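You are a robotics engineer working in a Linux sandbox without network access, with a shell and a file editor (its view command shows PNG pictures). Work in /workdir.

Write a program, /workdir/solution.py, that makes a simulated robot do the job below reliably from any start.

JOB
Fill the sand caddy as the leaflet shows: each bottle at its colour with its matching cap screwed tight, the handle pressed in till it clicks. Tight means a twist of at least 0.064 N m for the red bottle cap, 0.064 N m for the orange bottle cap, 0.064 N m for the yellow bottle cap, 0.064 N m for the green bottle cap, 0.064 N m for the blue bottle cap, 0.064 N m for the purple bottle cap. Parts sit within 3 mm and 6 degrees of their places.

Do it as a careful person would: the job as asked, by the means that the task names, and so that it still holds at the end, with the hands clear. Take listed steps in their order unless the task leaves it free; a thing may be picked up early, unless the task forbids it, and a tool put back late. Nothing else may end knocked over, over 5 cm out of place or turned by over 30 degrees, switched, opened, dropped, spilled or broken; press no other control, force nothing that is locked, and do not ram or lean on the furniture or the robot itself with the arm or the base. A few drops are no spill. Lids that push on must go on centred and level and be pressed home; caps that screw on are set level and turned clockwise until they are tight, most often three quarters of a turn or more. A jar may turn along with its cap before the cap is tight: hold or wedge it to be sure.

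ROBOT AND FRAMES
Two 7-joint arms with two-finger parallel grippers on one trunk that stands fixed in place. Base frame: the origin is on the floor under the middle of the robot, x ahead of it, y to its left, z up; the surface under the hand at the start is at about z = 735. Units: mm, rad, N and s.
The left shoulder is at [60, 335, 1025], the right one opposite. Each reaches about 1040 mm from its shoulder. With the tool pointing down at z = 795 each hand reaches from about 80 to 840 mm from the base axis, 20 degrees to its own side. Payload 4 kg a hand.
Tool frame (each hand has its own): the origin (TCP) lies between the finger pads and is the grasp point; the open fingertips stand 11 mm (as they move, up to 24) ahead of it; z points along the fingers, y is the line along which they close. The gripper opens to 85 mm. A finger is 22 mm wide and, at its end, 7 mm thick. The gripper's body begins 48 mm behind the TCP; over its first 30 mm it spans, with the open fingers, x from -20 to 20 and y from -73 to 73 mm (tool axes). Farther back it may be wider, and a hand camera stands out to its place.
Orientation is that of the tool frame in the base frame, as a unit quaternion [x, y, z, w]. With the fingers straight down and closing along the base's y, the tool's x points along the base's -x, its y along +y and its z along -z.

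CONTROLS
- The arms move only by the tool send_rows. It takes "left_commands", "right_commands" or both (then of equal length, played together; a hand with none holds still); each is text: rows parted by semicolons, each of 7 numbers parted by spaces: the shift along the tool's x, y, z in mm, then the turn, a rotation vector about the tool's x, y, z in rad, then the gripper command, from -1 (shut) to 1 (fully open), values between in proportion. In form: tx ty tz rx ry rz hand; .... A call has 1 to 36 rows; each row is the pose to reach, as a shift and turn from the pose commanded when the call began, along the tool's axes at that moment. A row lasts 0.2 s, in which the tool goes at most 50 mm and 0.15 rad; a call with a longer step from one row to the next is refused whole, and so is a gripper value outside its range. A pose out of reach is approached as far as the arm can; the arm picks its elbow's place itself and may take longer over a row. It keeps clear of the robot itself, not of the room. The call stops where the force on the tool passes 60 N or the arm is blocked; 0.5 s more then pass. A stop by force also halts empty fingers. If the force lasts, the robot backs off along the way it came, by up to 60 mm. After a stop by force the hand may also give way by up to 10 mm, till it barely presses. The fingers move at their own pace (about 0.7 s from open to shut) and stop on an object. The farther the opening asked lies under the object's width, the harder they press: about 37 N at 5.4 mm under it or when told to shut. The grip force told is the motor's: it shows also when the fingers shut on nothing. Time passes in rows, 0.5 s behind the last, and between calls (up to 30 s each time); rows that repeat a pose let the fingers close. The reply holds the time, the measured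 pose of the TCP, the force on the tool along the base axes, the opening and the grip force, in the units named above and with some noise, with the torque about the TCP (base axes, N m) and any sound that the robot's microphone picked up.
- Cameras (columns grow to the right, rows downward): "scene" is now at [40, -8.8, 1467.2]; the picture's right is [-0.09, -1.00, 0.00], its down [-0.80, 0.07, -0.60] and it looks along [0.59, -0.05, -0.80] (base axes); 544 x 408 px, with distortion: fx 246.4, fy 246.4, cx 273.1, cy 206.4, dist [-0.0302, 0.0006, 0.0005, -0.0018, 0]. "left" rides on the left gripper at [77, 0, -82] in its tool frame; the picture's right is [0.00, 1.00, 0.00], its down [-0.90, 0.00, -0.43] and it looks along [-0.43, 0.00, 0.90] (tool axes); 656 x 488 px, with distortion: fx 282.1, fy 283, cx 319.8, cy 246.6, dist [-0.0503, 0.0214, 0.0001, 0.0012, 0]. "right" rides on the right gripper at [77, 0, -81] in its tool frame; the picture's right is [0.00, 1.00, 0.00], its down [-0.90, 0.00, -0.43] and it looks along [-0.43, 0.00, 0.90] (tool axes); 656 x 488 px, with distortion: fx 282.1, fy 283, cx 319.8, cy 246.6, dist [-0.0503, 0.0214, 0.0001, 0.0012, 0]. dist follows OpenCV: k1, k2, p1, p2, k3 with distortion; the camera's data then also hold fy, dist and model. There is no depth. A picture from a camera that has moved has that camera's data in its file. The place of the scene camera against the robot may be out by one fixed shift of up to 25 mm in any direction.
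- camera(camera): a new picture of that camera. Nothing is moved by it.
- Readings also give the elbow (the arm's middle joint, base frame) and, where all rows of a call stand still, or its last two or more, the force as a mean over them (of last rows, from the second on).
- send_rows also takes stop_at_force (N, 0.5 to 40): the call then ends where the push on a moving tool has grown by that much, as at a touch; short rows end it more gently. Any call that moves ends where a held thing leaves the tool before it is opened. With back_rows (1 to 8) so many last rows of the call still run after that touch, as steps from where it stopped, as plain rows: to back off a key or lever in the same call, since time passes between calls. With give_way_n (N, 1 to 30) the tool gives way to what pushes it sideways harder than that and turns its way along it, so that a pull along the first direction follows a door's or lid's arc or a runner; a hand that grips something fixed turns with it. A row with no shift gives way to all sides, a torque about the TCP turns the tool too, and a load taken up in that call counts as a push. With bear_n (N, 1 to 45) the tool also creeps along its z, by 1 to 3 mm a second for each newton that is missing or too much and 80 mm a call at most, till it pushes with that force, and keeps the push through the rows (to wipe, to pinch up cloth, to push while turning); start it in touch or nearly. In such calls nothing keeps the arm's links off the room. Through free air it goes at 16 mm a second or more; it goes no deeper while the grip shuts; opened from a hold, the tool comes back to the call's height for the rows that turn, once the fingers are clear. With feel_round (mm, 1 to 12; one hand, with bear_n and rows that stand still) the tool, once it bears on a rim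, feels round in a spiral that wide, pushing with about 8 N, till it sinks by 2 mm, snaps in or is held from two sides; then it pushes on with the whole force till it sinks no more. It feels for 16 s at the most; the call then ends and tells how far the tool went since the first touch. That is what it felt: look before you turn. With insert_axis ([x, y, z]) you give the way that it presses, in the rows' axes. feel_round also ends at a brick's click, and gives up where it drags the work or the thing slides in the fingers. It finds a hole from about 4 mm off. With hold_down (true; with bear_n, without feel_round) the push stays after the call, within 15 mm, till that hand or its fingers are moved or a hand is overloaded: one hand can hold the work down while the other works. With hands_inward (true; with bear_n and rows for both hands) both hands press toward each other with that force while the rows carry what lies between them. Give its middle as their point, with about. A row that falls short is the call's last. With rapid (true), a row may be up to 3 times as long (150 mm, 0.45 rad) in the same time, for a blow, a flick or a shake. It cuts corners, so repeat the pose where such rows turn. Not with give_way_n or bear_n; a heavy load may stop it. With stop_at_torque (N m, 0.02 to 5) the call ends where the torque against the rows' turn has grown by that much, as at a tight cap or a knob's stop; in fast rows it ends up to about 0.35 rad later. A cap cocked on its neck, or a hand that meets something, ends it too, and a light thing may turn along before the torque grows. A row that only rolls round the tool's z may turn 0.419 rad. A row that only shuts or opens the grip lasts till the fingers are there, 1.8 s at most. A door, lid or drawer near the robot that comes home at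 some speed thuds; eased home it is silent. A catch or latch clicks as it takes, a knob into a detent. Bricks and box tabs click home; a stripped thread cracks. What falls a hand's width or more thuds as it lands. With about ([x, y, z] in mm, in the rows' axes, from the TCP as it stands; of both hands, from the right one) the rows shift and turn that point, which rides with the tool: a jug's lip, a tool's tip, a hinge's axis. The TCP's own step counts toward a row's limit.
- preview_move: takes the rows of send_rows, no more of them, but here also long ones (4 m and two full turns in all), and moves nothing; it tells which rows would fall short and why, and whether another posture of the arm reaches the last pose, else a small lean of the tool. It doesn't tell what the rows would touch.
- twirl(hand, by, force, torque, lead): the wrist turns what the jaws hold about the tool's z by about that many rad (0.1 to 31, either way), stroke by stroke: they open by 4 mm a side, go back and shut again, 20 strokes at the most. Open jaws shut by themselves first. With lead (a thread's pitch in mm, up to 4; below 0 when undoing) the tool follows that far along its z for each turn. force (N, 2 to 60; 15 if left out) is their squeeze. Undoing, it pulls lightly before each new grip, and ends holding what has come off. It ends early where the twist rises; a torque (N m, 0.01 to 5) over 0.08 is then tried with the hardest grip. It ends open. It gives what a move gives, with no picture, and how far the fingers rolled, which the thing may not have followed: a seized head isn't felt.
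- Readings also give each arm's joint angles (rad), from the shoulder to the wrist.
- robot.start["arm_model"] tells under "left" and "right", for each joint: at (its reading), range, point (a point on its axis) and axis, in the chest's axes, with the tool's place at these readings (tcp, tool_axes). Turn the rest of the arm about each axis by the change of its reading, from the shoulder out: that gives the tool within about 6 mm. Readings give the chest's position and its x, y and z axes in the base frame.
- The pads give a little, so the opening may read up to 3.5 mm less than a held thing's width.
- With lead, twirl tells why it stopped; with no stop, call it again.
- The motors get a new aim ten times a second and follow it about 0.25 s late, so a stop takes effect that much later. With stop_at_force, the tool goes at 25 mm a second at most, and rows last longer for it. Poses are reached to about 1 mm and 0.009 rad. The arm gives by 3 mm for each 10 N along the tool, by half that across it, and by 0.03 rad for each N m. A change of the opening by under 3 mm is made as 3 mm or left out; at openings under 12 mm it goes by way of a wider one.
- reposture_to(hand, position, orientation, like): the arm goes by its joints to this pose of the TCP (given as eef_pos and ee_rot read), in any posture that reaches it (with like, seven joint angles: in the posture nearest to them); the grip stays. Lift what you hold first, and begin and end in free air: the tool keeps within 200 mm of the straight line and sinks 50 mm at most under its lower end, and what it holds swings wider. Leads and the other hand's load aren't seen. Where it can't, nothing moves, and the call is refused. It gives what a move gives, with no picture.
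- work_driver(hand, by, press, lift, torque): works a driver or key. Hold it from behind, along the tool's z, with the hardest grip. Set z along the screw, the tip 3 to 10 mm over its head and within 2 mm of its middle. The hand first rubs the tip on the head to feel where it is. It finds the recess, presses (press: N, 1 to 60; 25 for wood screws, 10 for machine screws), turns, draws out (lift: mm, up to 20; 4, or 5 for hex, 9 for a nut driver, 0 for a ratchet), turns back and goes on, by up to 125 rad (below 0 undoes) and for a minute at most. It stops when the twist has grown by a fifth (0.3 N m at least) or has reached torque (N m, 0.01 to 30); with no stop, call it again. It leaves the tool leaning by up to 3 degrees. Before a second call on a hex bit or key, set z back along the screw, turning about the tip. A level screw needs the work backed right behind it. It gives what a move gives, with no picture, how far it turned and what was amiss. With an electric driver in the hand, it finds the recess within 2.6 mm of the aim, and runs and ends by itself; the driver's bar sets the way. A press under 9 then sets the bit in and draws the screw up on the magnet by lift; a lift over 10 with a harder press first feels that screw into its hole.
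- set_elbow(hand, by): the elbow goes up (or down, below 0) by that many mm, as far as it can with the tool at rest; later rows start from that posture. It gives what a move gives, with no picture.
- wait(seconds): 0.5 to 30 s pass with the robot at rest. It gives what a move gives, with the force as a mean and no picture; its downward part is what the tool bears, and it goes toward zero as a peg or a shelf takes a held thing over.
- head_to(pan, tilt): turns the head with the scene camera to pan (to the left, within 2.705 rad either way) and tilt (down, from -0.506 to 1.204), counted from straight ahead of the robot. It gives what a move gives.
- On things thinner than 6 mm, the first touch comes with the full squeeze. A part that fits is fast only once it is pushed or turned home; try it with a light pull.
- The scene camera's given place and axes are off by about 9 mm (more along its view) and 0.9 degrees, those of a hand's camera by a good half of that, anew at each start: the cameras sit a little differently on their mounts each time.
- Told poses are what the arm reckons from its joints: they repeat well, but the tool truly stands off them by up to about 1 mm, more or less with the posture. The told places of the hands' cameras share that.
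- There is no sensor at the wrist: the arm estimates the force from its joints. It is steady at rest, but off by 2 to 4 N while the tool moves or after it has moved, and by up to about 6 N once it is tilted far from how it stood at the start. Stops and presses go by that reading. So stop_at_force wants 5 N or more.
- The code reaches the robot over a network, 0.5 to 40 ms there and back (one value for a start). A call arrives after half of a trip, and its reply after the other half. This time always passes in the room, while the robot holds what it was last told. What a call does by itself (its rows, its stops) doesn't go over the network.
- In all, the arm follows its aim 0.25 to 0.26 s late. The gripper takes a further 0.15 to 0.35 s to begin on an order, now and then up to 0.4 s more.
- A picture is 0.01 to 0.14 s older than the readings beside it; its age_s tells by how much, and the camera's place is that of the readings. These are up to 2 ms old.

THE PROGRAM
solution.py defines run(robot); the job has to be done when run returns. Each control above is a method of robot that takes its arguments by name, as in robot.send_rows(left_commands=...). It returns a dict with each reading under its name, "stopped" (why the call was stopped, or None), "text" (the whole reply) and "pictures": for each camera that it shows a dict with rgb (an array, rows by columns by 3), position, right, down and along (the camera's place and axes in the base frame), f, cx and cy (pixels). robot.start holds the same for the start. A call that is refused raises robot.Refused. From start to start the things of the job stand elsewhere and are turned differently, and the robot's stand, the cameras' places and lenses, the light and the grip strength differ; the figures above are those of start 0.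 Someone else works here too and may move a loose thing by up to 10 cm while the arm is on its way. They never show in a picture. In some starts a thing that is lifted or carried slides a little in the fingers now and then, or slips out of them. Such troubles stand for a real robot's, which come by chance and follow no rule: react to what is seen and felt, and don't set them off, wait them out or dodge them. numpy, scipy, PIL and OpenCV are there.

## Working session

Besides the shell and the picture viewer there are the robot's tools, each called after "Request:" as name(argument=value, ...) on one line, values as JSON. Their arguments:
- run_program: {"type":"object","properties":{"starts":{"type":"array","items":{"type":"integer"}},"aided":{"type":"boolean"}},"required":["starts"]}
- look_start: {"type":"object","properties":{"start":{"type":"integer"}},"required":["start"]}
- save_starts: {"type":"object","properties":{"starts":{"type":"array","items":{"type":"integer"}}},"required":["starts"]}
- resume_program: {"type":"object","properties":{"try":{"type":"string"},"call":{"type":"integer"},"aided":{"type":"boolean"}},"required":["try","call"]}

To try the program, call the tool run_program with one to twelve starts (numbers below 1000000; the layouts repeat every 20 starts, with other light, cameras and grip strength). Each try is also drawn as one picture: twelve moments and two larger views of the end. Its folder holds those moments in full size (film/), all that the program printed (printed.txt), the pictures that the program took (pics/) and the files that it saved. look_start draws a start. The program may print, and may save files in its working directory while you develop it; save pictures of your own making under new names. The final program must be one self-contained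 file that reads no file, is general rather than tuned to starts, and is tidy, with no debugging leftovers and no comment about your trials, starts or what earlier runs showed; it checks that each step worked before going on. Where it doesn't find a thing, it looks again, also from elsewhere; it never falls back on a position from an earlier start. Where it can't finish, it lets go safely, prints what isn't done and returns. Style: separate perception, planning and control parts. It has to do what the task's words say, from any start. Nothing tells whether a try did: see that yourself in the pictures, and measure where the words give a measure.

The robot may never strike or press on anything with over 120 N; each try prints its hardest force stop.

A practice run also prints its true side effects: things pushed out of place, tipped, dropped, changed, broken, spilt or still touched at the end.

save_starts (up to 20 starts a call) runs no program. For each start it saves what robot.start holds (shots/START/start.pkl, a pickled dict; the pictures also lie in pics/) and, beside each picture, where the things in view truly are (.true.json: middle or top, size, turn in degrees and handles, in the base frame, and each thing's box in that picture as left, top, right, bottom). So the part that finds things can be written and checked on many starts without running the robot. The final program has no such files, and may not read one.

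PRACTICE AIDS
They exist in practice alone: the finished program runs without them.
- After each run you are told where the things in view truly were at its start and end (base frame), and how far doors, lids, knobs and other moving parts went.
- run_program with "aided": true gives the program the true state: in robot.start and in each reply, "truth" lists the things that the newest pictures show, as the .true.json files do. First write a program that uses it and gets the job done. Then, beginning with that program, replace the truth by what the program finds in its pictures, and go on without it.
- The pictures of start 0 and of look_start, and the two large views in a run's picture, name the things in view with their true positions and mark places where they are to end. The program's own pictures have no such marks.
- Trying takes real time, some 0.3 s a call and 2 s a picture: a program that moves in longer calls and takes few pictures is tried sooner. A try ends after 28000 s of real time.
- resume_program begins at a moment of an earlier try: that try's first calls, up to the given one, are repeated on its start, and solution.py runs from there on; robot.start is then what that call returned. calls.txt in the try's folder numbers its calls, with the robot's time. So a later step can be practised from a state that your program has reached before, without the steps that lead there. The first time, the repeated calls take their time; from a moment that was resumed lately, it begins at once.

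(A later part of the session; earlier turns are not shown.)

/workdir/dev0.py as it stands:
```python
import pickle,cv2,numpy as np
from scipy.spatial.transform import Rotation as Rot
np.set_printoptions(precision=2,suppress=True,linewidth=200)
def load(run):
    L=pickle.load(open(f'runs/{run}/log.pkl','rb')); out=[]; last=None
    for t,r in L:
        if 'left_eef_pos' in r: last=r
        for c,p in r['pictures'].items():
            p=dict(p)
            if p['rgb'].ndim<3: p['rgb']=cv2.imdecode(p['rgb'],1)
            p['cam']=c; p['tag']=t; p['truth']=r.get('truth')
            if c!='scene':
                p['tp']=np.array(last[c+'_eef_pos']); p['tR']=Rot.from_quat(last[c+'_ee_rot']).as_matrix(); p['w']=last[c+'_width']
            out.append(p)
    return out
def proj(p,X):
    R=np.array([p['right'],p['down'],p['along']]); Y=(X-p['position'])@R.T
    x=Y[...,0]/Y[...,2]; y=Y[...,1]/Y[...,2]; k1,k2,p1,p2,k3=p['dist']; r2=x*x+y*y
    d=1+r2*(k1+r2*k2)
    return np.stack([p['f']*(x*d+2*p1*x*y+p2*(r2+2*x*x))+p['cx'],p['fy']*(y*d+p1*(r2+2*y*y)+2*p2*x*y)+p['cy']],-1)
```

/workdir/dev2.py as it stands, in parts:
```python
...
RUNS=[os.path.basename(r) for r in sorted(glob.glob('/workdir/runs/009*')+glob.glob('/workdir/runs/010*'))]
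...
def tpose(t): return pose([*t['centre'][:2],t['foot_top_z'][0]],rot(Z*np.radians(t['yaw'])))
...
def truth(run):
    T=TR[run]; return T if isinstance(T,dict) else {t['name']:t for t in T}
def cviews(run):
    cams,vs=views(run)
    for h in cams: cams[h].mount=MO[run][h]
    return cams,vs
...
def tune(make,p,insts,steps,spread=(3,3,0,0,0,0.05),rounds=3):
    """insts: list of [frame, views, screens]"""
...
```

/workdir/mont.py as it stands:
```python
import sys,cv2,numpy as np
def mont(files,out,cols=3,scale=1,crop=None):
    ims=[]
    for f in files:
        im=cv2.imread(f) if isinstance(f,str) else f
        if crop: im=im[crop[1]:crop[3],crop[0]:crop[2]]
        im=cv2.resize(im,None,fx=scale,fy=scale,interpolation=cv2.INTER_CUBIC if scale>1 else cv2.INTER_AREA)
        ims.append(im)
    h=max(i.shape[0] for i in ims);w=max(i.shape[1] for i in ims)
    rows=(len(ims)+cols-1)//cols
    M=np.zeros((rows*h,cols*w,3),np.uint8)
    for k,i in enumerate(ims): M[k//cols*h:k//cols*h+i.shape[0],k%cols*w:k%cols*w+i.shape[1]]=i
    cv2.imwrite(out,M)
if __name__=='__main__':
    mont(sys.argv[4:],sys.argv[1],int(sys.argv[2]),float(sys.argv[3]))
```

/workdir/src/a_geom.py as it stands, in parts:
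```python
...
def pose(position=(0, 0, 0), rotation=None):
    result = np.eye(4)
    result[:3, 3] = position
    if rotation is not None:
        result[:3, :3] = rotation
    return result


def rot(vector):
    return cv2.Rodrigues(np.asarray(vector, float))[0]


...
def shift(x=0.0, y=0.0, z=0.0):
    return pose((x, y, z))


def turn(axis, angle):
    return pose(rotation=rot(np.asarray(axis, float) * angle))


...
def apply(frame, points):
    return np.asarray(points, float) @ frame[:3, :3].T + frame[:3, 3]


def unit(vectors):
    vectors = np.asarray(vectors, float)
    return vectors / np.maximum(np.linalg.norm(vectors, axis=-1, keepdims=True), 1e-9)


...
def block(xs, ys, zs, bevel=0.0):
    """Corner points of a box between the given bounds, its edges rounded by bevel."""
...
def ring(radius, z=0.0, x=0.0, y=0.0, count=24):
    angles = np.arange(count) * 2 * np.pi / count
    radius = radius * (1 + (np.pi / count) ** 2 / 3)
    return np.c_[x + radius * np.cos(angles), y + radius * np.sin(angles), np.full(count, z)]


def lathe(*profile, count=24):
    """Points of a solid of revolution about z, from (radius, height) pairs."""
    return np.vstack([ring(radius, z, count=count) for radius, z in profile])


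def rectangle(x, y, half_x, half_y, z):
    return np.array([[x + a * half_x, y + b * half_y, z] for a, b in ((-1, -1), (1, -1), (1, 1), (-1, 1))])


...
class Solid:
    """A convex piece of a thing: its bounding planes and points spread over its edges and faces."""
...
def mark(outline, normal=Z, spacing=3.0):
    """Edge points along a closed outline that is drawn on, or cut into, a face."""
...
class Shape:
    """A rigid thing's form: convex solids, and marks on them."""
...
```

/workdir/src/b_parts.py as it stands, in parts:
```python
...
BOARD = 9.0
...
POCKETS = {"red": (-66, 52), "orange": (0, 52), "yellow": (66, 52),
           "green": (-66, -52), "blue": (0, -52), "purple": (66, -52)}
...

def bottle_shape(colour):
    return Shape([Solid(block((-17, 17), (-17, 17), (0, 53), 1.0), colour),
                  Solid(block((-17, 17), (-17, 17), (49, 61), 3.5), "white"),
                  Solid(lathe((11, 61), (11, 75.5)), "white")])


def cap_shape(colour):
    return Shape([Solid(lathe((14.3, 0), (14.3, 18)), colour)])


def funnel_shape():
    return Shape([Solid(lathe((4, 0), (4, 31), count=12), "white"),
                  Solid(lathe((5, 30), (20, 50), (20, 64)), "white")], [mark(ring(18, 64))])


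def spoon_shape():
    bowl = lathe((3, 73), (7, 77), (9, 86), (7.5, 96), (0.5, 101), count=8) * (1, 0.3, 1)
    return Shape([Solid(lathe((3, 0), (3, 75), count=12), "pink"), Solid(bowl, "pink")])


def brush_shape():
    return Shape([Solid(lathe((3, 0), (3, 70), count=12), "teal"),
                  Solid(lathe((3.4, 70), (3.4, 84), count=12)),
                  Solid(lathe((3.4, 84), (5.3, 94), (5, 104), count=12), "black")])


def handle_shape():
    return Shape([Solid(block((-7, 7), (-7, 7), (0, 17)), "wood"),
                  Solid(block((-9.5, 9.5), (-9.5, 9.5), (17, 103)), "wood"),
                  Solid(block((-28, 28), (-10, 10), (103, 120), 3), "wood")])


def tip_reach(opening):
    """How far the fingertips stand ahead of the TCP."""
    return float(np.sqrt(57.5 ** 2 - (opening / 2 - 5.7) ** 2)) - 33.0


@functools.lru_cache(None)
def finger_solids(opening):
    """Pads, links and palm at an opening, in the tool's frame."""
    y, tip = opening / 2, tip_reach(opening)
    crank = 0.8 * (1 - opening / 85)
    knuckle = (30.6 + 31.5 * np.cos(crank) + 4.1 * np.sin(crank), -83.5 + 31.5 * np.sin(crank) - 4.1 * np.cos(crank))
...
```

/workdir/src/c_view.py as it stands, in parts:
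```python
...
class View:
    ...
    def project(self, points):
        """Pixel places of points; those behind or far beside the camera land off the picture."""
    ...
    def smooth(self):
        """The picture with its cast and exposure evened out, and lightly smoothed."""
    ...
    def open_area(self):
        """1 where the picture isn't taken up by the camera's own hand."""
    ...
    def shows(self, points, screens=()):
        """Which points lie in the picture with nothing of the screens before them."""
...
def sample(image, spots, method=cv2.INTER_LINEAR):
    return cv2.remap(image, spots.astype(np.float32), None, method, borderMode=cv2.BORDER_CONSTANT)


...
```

View /workdir/v/a.png

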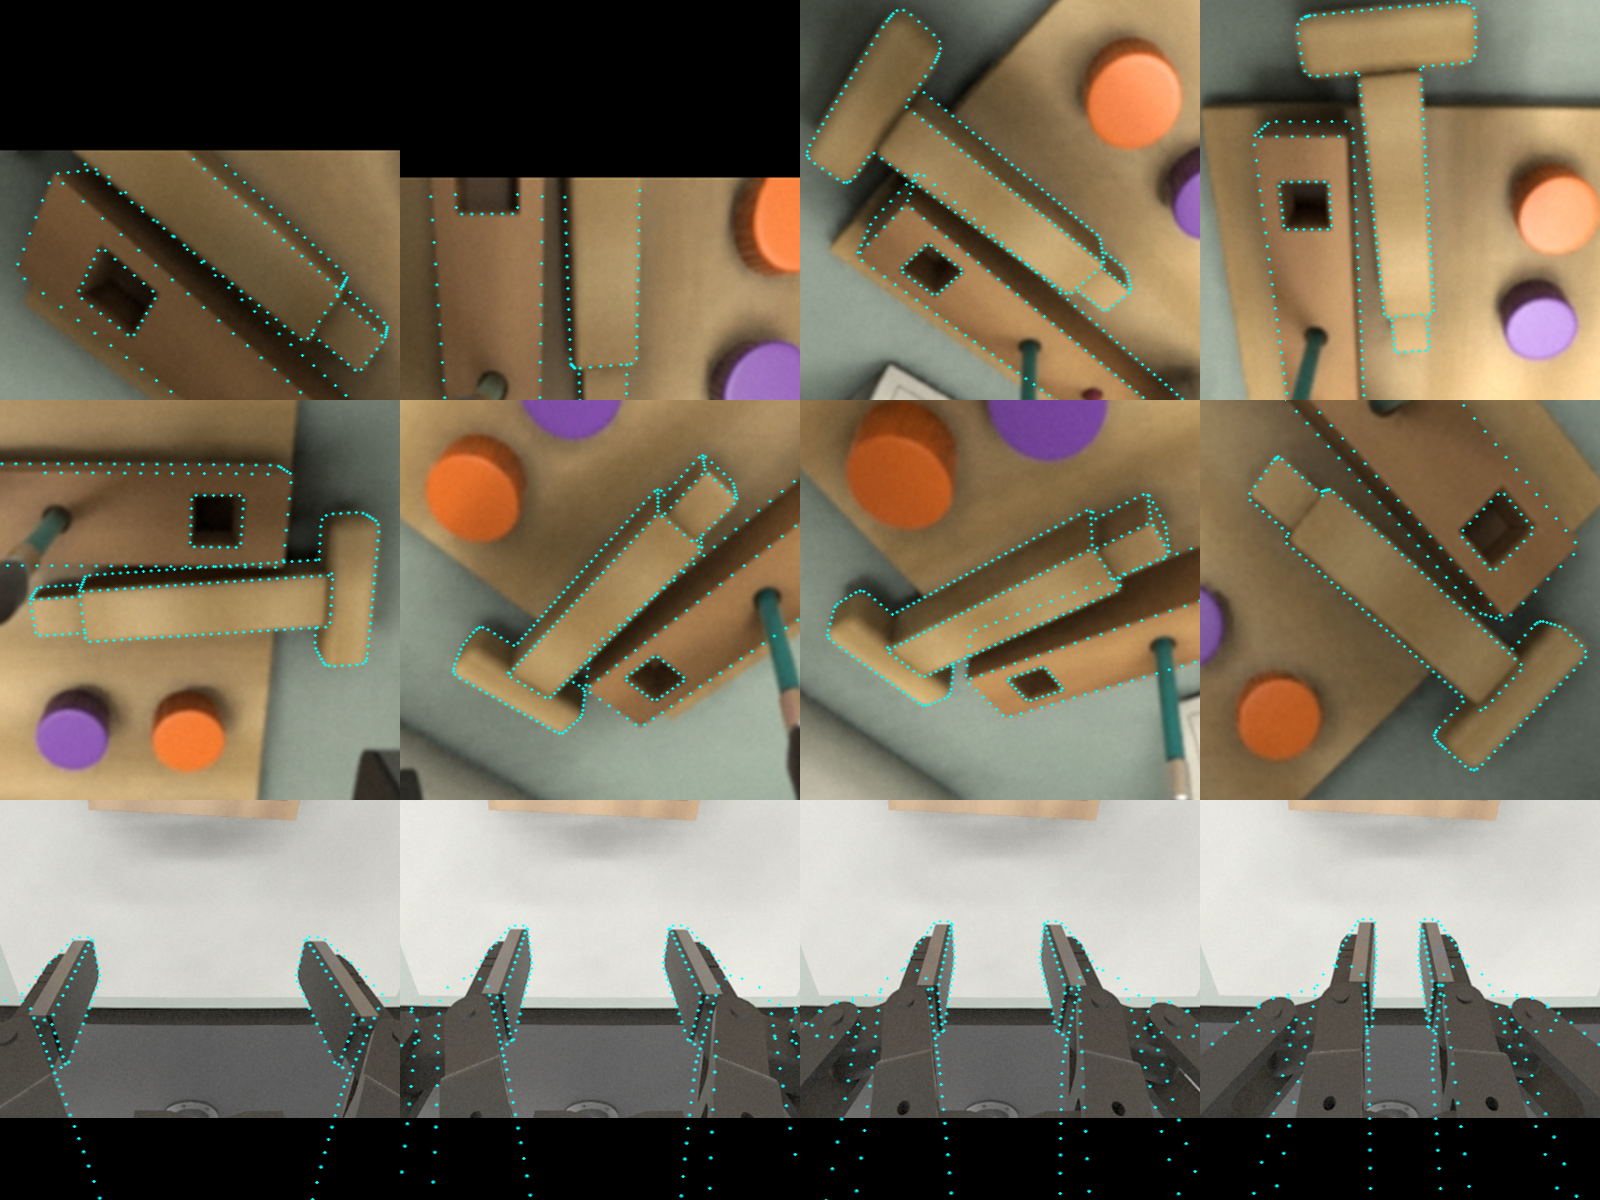

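```bash
cd /workdir; cat > t1.py <<'E'
exec(open('dev2.py').read())
run='006_start0'; cams,vs=cviews(run); T=truth('010_start20')
ims=[]
for v in [v for v in vs if v.tag=='grip']:
    im=(255*(v.rgb[...,::-1]/255.)**0.6).astype(np.uint8)
    m=v.open_area(); e=m!=cv2.erode(m,np.ones((3,3),np.uint8)); im[e]=(255,255,0); ims.append(im[230:])
mont(ims[::2],'v/a.png',3,0.85)
E
python t1.py; ls runs/008_start0/ runs/008_start0/film | head -40
```

```text
runs/008_start0/:
calls.txt
film
film.png
log.pkl
pics
printed.txt
solution.py

runs/008_start0/film:
00_0s.png
01_17s.png
02_28s.png
03_33s.png
04_44s.png
05_55s.png
06_64s.png
07_76s.png
08_81s.png
09_138s.png
10_162s.png
11_162s.png
```

View /workdir/v/a.png

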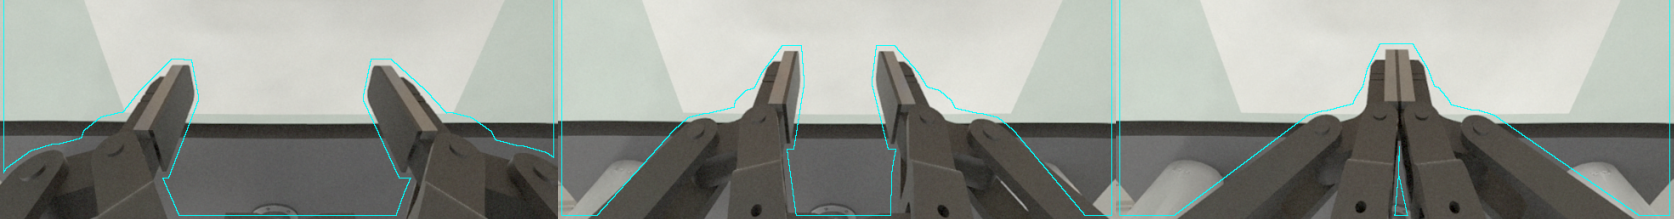

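```bash
cd /workdir; python - <<'E'
s=open('src/b_parts.py').read()
a=s.index('def bottle_shape'); b=s.index('def cap_shape')
s=s[:a]+'''def bottle_shape(colour):
    shoulder = np.maximum(block((-17, 17), (-17, 17), (48, 59.5), 3.8), (-17, -17, 52))
    return Shape([Solid(block((-16.2, 16.2), (-16.2, 16.2), (0, 52)), colour), Solid(shoulder, "white"),
                  Solid(lathe((10.6, 59.5), (10.6, 75.5)), "white")], [mark(ring(9.4, 75.5))])


'''+s[b:]
a=s.index('def handle_shape'); b=s.index('def tip_reach')
s=s[:a]+'''def handle_shape():
    return Shape([Solid(block((-7, 7), (-7, 7), (0, 19)), "wood"),
                  Solid(block((-9.6, 9.6), (-9.6, 9.6), (18.6, 107)), "wood"),
                  Solid(block((-27.3, 27.3), (-9.2, 9.2), (106.3, 123.2), 2.7), "wood")])


def rack_shape():
    marks = [mark(ring(5.4, 25, 0, 75, count=12)), mark(rectangle(0, -72, 8.3, 8.3, 25))]
    return Shape([Solid(block((-15, 15), (-95, 95), (0, 25)), "wood", 5)], marks)


def board_shape(half_width):
    return Shape([Solid(block((-115, 115), (-half_width, half_width), (0, BOARD)), "wood", 8)])


'''+s[b:]
open('src/b_parts.py','w').write(s)
E
cat > t1.py <<'E'
exec(open('dev2.py').read())
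cams,vs=cviews('010_start20')
def leaf(w,h): return Shape([Solid(block((0,2),(-w,w),(0,h)),'white',8)])
# triangulate the lower corners
def ground(v,px,z):
    return least_squares(lambda p:v.project(np.r_[p,z])-px,[600,0]).x
H=[v for v in vs if v.tag!='cal']
print(ground(H[6],np.array([355,875-781])/0.8,735),ground(H[7],np.array([859-525,826-781])/0.8,735),ground(H[7],np.array([887-525,1016-781])/0.8,735),ground(H[2],np.array([1339-1050,253])/0.8,735))
a=ground(H[6],np.array([355,875-781])/0.8,735); b=ground(H[2],np.array([1339-1050,253])/0.8,735)
d=a-b; F=pose([*(a+b)/2,735],rot(Z*np.arctan2(-d[0],d[1]))@rot(Y*0.39))
I=[[F,vs,()]]
I[0][0]=fit(leaf(np.linalg.norm(d)/2,297),F,vs,(10,10,5,.02,.1,.1),reaches=(15,10,7,5,3))
p=tune(leaf,dict(w=np.linalg.norm(d)/2,h=297),I,dict(w=1),spread=(3,3,3,.02,.05,.05)); F=I[0][0]; print(F,Rotation.from_matrix(F[:3,:3]).as_euler('ZYX'))
ys=np.arange(240,-240,-1.); zs=np.arange(330,-20,-1.)
P=apply(F,np.stack([np.zeros((len(zs),len(ys))),*np.meshgrid(ys,zs)],-1)); A=[]
for v in vs:
    uv=v.project(P); im=sample(v.smooth(),uv); im[sample(v.open_area(),uv,cv2.INTER_NEAREST)==0]=np.nan; A.append(im)
im=np.nan_to_num(np.nanmedian(A,0)); cv2.imwrite('v/a.png',cv2.resize(np.clip(im*1.2,0,255).astype(np.uint8)[...,::-1],None,fx=2,fy=2,interpolation=cv2.INTER_CUBIC))
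E
python t1.py 2>&1 | grep -v -i warn
```

```text
  im=np.nan_to_num(np.nanmedian(A,0)); cv2.imwrite('v/a.png',cv2.resize(np.clip(im*1.2,0,255).astype(np.uint8)[...,::-1],None,fx=2,fy=2,interpolation=cv2.INTER_CUBIC))
[734.04 107.38] [734.39 110.33] [ 752.29 -320.24] [ 756.59 -313.29]
0.881 {'w': np.float64(210.64), 'h': 297}
0.881 {'w': np.float64(210.64), 'h': 297}
0.881 {'w': np.float64(210.64), 'h': 297}
[[   0.86   -0.05    0.5   738.27]
 [   0.05    1.      0.02 -100.29]
 [  -0.5     0.      0.86  740.26]
 [   0.      0.      0.      1.  ]] [0.05 0.53 0.  ]
```

View /workdir/v/a.png

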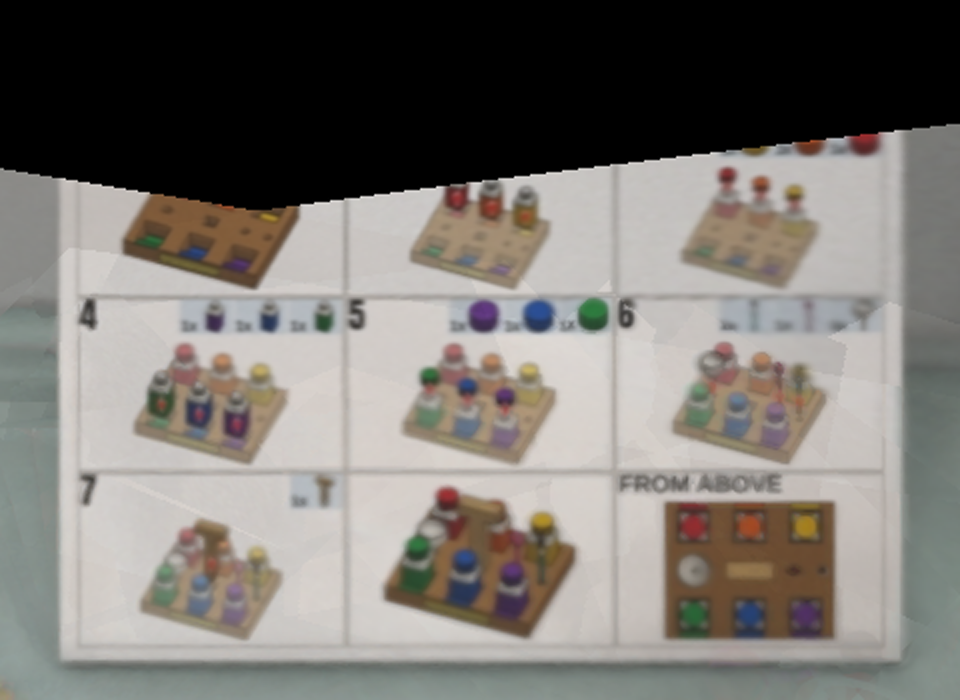

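```bash
cd /workdir; cat >> src/b_parts.py <<'E'
E
python - <<'E'
s=open('/workdir/src/b_parts.py').read()
a=s.index('def tip_reach')
s=s[:a]+'''def leaflet_shape():
    lean = shift(z=4) @ turn(Y, np.pi / 6)
    frames = [[(0, y, z) for y, z in ((-half, low), (half, low), (half, high), (-half, high))]
              for half, low, high in ((201, 8, 183), (67, 8, 183), (201, 95.5, 95.6))]
    marks = [mark(apply(lean, corners), lean[:3, :3] @ -X, 12) for corners in frames]
    return Shape([Solid(apply(lean, block((0, 3), (-210.6, 210.6), (0, 320))), "white", 12)], marks)


'''+s[a:]
open('/workdir/src/b_parts.py','w').write(s)
E
cat > t1.py <<'E'
exec(open('dev2.py').read())
D={}
def add(k,v,P):
    if len(P): D.setdefault(k,[]).append(sample(v.smooth(),v.project(P)[None])[0])
for run in RUNS:
    cams,vs=cviews(run); T=truth(run); W={}
    for c in POCKETS:
        W[c+' sand bottle']=bottle_shape(c); W[c+' bottle cap']=cap_shape(c)
    W.update({'white sand funnel':funnel_shape(),'pink sand spoon':spoon_shape(),'teal sand brush':brush_shape()})
    S={n:(W[n],tpose(T[n])) for n in W if n in T and T[n]['tilt']<3}
    for v in vs:
        if v.tag!='survey': continue
        for n,(sh,F) in S.items():
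            if ('sand bottle' in n)!=(v.side=='left'): continue
            P=apply(F,sh.skin); N=sh.skin_normals@F[:3,:3].T
            ok=((unit(v.eye-P)*N).sum(1)>(0.3 if 'sand bottle' in n or 'cap' in n else 0.4))&(sh.skin[:,2]>(26 if 'cap' not in n else 2))
            ok&=v.shows(P,list(S.values()))
            for c in set(sh.skin_colours): add((n.split()[-1],c),v,P[ok&(sh.skin_colours==c)])
        sp=T['pink sand spoon']['centre']; o=np.array([sp[0]-670,sp[1]+250,0])
        g=np.random.rand(300,3)
        P=o+(np.array([485,135,744])+g*[220,160,0] if v.side=='left' else np.array([485,-365,744])+g*[130,190,0]); add(('board','wood'),v,P[v.shows(P,list(S.values()))])
        P=apply(tpose(T['sand caddy']),np.array([-95,15,28])+g[:50]*[190,12,0]); add(('caddy','wood'),v,P[v.shows(P,list(S.values()))])
        P=o+np.array([400,-130,735])+g*[60,-300,0]; add(('table','x'),v,P[v.shows(P,list(S.values()))])
for k in sorted(D):
    a=np.vstack(D[k]); h=cv2.cvtColor(np.clip(a,0,None)[None],cv2.COLOR_RGB2HSV)[0]
    m=np.median(h[:,0]) if k[1]!='red' else 0; hu=(h[:,0]-m+180)%360-180+m; q=[5,25,50,75,95]
    print(k[0].ljust(7),str(k[1]).ljust(7),len(a),'H',np.percentile(hu,q).round(),'S',np.percentile(h[:,1],q),'V',np.percentile(h[:,2],q).round())
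pickle.dump({k:np.vstack(v) for k,v in D.items()},open('COL.pkl','wb'))
E
python t1.py
```

```text
board   wood    28963 H [32. 34. 35. 35. 37.] S [0.32 0.35 0.37 0.39 0.43] V [103. 130. 148. 166. 189.]
bottle  blue    971 H [206. 227. 256. 375. 389.] S [0.05 0.09 0.16 0.24 0.37] V [ 66.  74.  80.  89. 106.]
bottle  green   967 H [ 55.  69.  79.  92. 130.] S [0.26 0.38 0.4  0.43 0.47] V [ 69.  78.  83.  87. 100.]
bottle  orange  871 H [14. 22. 23. 25. 27.] S [0.27 0.51 0.61 0.67 0.73] V [ 91. 112. 122. 132. 147.]
bottle  purple  434 H [-29. -12.   2.  14.  24.] S [0.22 0.26 0.28 0.31 0.36] V [ 81.  87.  98. 111. 127.]
bottle  red     1122 H [ 9. 12. 15. 19. 24.] S [0.35 0.54 0.59 0.63 0.69] V [ 77.  89.  99. 111. 122.]
bottle  white   18466 H [-116.   21.   34.   46.  159.] S [0.01 0.01 0.03 0.06 0.17] V [104. 128. 148. 170. 216.]
bottle  yellow  421 H [36. 37. 38. 39. 40.] S [0.49 0.6  0.65 0.69 0.75] V [ 87.  94. 103. 111. 123.]
brush           84 H [22. 29. 33. 41. 56.] S [0.14 0.22 0.31 0.38 0.43] V [ 81.  90.  98. 105. 111.]
brush   black   397 H [ 19.  24.  28.  40. 131.] S [0.06 0.1  0.16 0.2  0.39] V [39. 44. 49. 61. 94.]
brush   teal    272 H [125. 164. 171. 174. 177.] S [0.18 0.33 0.42 0.47 0.52] V [50. 62. 68. 73. 79.]
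caddy   wood    2948 H [27. 28. 28. 29. 30.] S [0.43 0.47 0.49 0.51 0.53] V [128. 140. 150. 160. 181.]
cap     blue    2387 H [218. 218. 220. 221. 231.] S [0.22 0.55 0.64 0.7  0.75] V [ 65. 131. 163. 176. 196.]
cap     green   2371 H [ 85. 122. 136. 137. 139.] S [0.28 0.33 0.42 0.49 0.57] V [ 57. 138. 166. 175. 190.]
cap     orange  2112 H [18. 20. 21. 22. 23.] S [0.59 0.69 0.77 0.82 0.84] V [108. 151. 168. 187. 226.]
cap     purple  1974 H [266. 268. 270. 273. 311.] S [0.28 0.36 0.43 0.54 0.57] V [ 84. 117. 141. 175. 205.]
cap     red     2162 H [-5. -4. -3.  1. 12.] S [0.43 0.52 0.59 0.64 0.75] V [ 82. 172. 188. 199. 217.]
cap     yellow  2154 H [38. 44. 45. 46. 47.] S [0.44 0.52 0.64 0.75 0.86] V [ 96. 173. 199. 229. 260.]
funnel  white   2820 H [ 3. 25. 31. 36. 52.] S [0.01 0.03 0.04 0.06 0.23] V [ 70.  91. 108. 129. 190.]
spoon   pink    717 H [335. 339. 343. 346. 355.] S [0.26 0.45 0.51 0.53 0.54] V [ 98. 113. 123. 132. 158.]
table   x       17050 H [ 91. 146. 156. 175. 221.] S [0.   0.01 0.07 0.08 0.09] V [131. 140. 158. 172. 200.]
```

```bash
cd /workdir; cat > t1.py <<'E'
exec(open('dev2.py').read())
D={}
im=np.full((800,800,3),255,np.uint8)
col=dict(red=(0,0,255),orange=(0,128,255),yellow=(0,200,200),green=(0,160,0),blue=(255,0,0),purple=(200,0,200))
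def ch(c): return np.log(c[...,0]/c[...,1]),np.log(c[...,2]/c[...,1])
def px(c):
    a,b=ch(c); return int(250+a*400),int(400-b*300)
for run in RUNS:
    cams,vs=cviews(run); T=truth(run)
    S={c:(bottle_shape(c),tpose(T[c+' sand bottle'])) for c in POCKETS if T[c+' sand bottle']['tilt']<3}
    for n,(sh,F) in S.items():
        A=[];Wt=[]
        for v in vs:
            if v.side!='left' or v.tag!='survey': continue
            P=apply(F,sh.skin); N=sh.skin_normals@F[:3,:3].T; f=(unit(v.eye-P)*N).sum(1)
            ok=(f>0.2)&(sh.skin[:,2]>25)&(sh.skin[:,2]<49)&(np.abs(sh.skin[:,:2]).min(1)<14)&v.shows(P,list(S.values()))
            if ok.any():
                a=sample(v.smooth(),v.project(P[ok])[None])[0]; A.append(a); Wt.append(f[ok]**3)
                if ok.sum()>8: cv2.circle(im,px(np.average(a,0,Wt[-1])),1,col[n],-1)
        if not A: print(run,n,'none'); continue
        m=np.average(np.vstack(A),0,np.concatenate(Wt)); D.setdefault(n,[]).append(m)
        cv2.circle(im,px(m),4,col[n],1)
C=pickle.load(open('COL.pkl','rb'))
for k,a in C.items():
    if k[0]!='bottle':
        m=np.median(a,0); print(k,np.array(ch(m)),np.array(ch(np.maximum(a,1))).std(1)); cv2.putText(im,k[0]+str(k[1]),px(m),0,.4,(0,0,0)); cv2.circle(im,px(m),3,(0,0,0),-1)
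for n in D: print(n,np.mean(D[n],0),np.mean(ch(np.array(D[n])),1))
cv2.imwrite('v/a.png',im)
E
python t1.py
```

```text
009_start17 blue none
009_start19 purple none
010_start23 purple none
010_start28 purple none
('cap', np.str_('red')) [0.87 0.06] [0.19 0.15]
('cap', np.str_('orange')) [ 0.7  -0.83] [0.09 0.24]
('cap', np.str_('yellow')) [ 0.18 -0.86] [0.07 0.38]
('cap', np.str_('green')) [-0.55 -0.38] [0.16 0.19]
('cap', np.str_('blue')) [-0.55  0.58] [0.21 0.13]
('cap', np.str_('purple')) [0.42 0.69] [0.11 0.2 ]
('funnel', np.str_('white')) [ 0.03 -0.04] [0.04 0.05]
('spoon', np.str_('pink')) [0.69 0.25] [0.16 0.1 ]
('brush', np.str_('')) [ 0.15 -0.22] [0.08 0.08]
('brush', np.str_('black')) [ 0.1  -0.09] [0.08 0.06]
('brush', np.str_('teal')) [-0.57 -0.07] [0.17 0.04]
('board', 'wood') [ 0.17 -0.3 ] [0.03 0.05]
('caddy', 'wood') [ 0.3  -0.37] [0.02 0.04]
('table', 'x') [-0.07 -0.03] [0.04 0.02]
red [96.26 53.3  39.32] [ 0.6  -0.31]
orange [116.46  72.14  45.15] [ 0.48 -0.48]
yellow [103.28  79.    37.19] [ 0.27 -0.76]
green [70.5  81.64 49.14] [-0.15 -0.51]
blue [70.67 69.7  74.36] [0.01 0.06]
purple [99.85 74.93 73.57] [ 0.29 -0.02]
```

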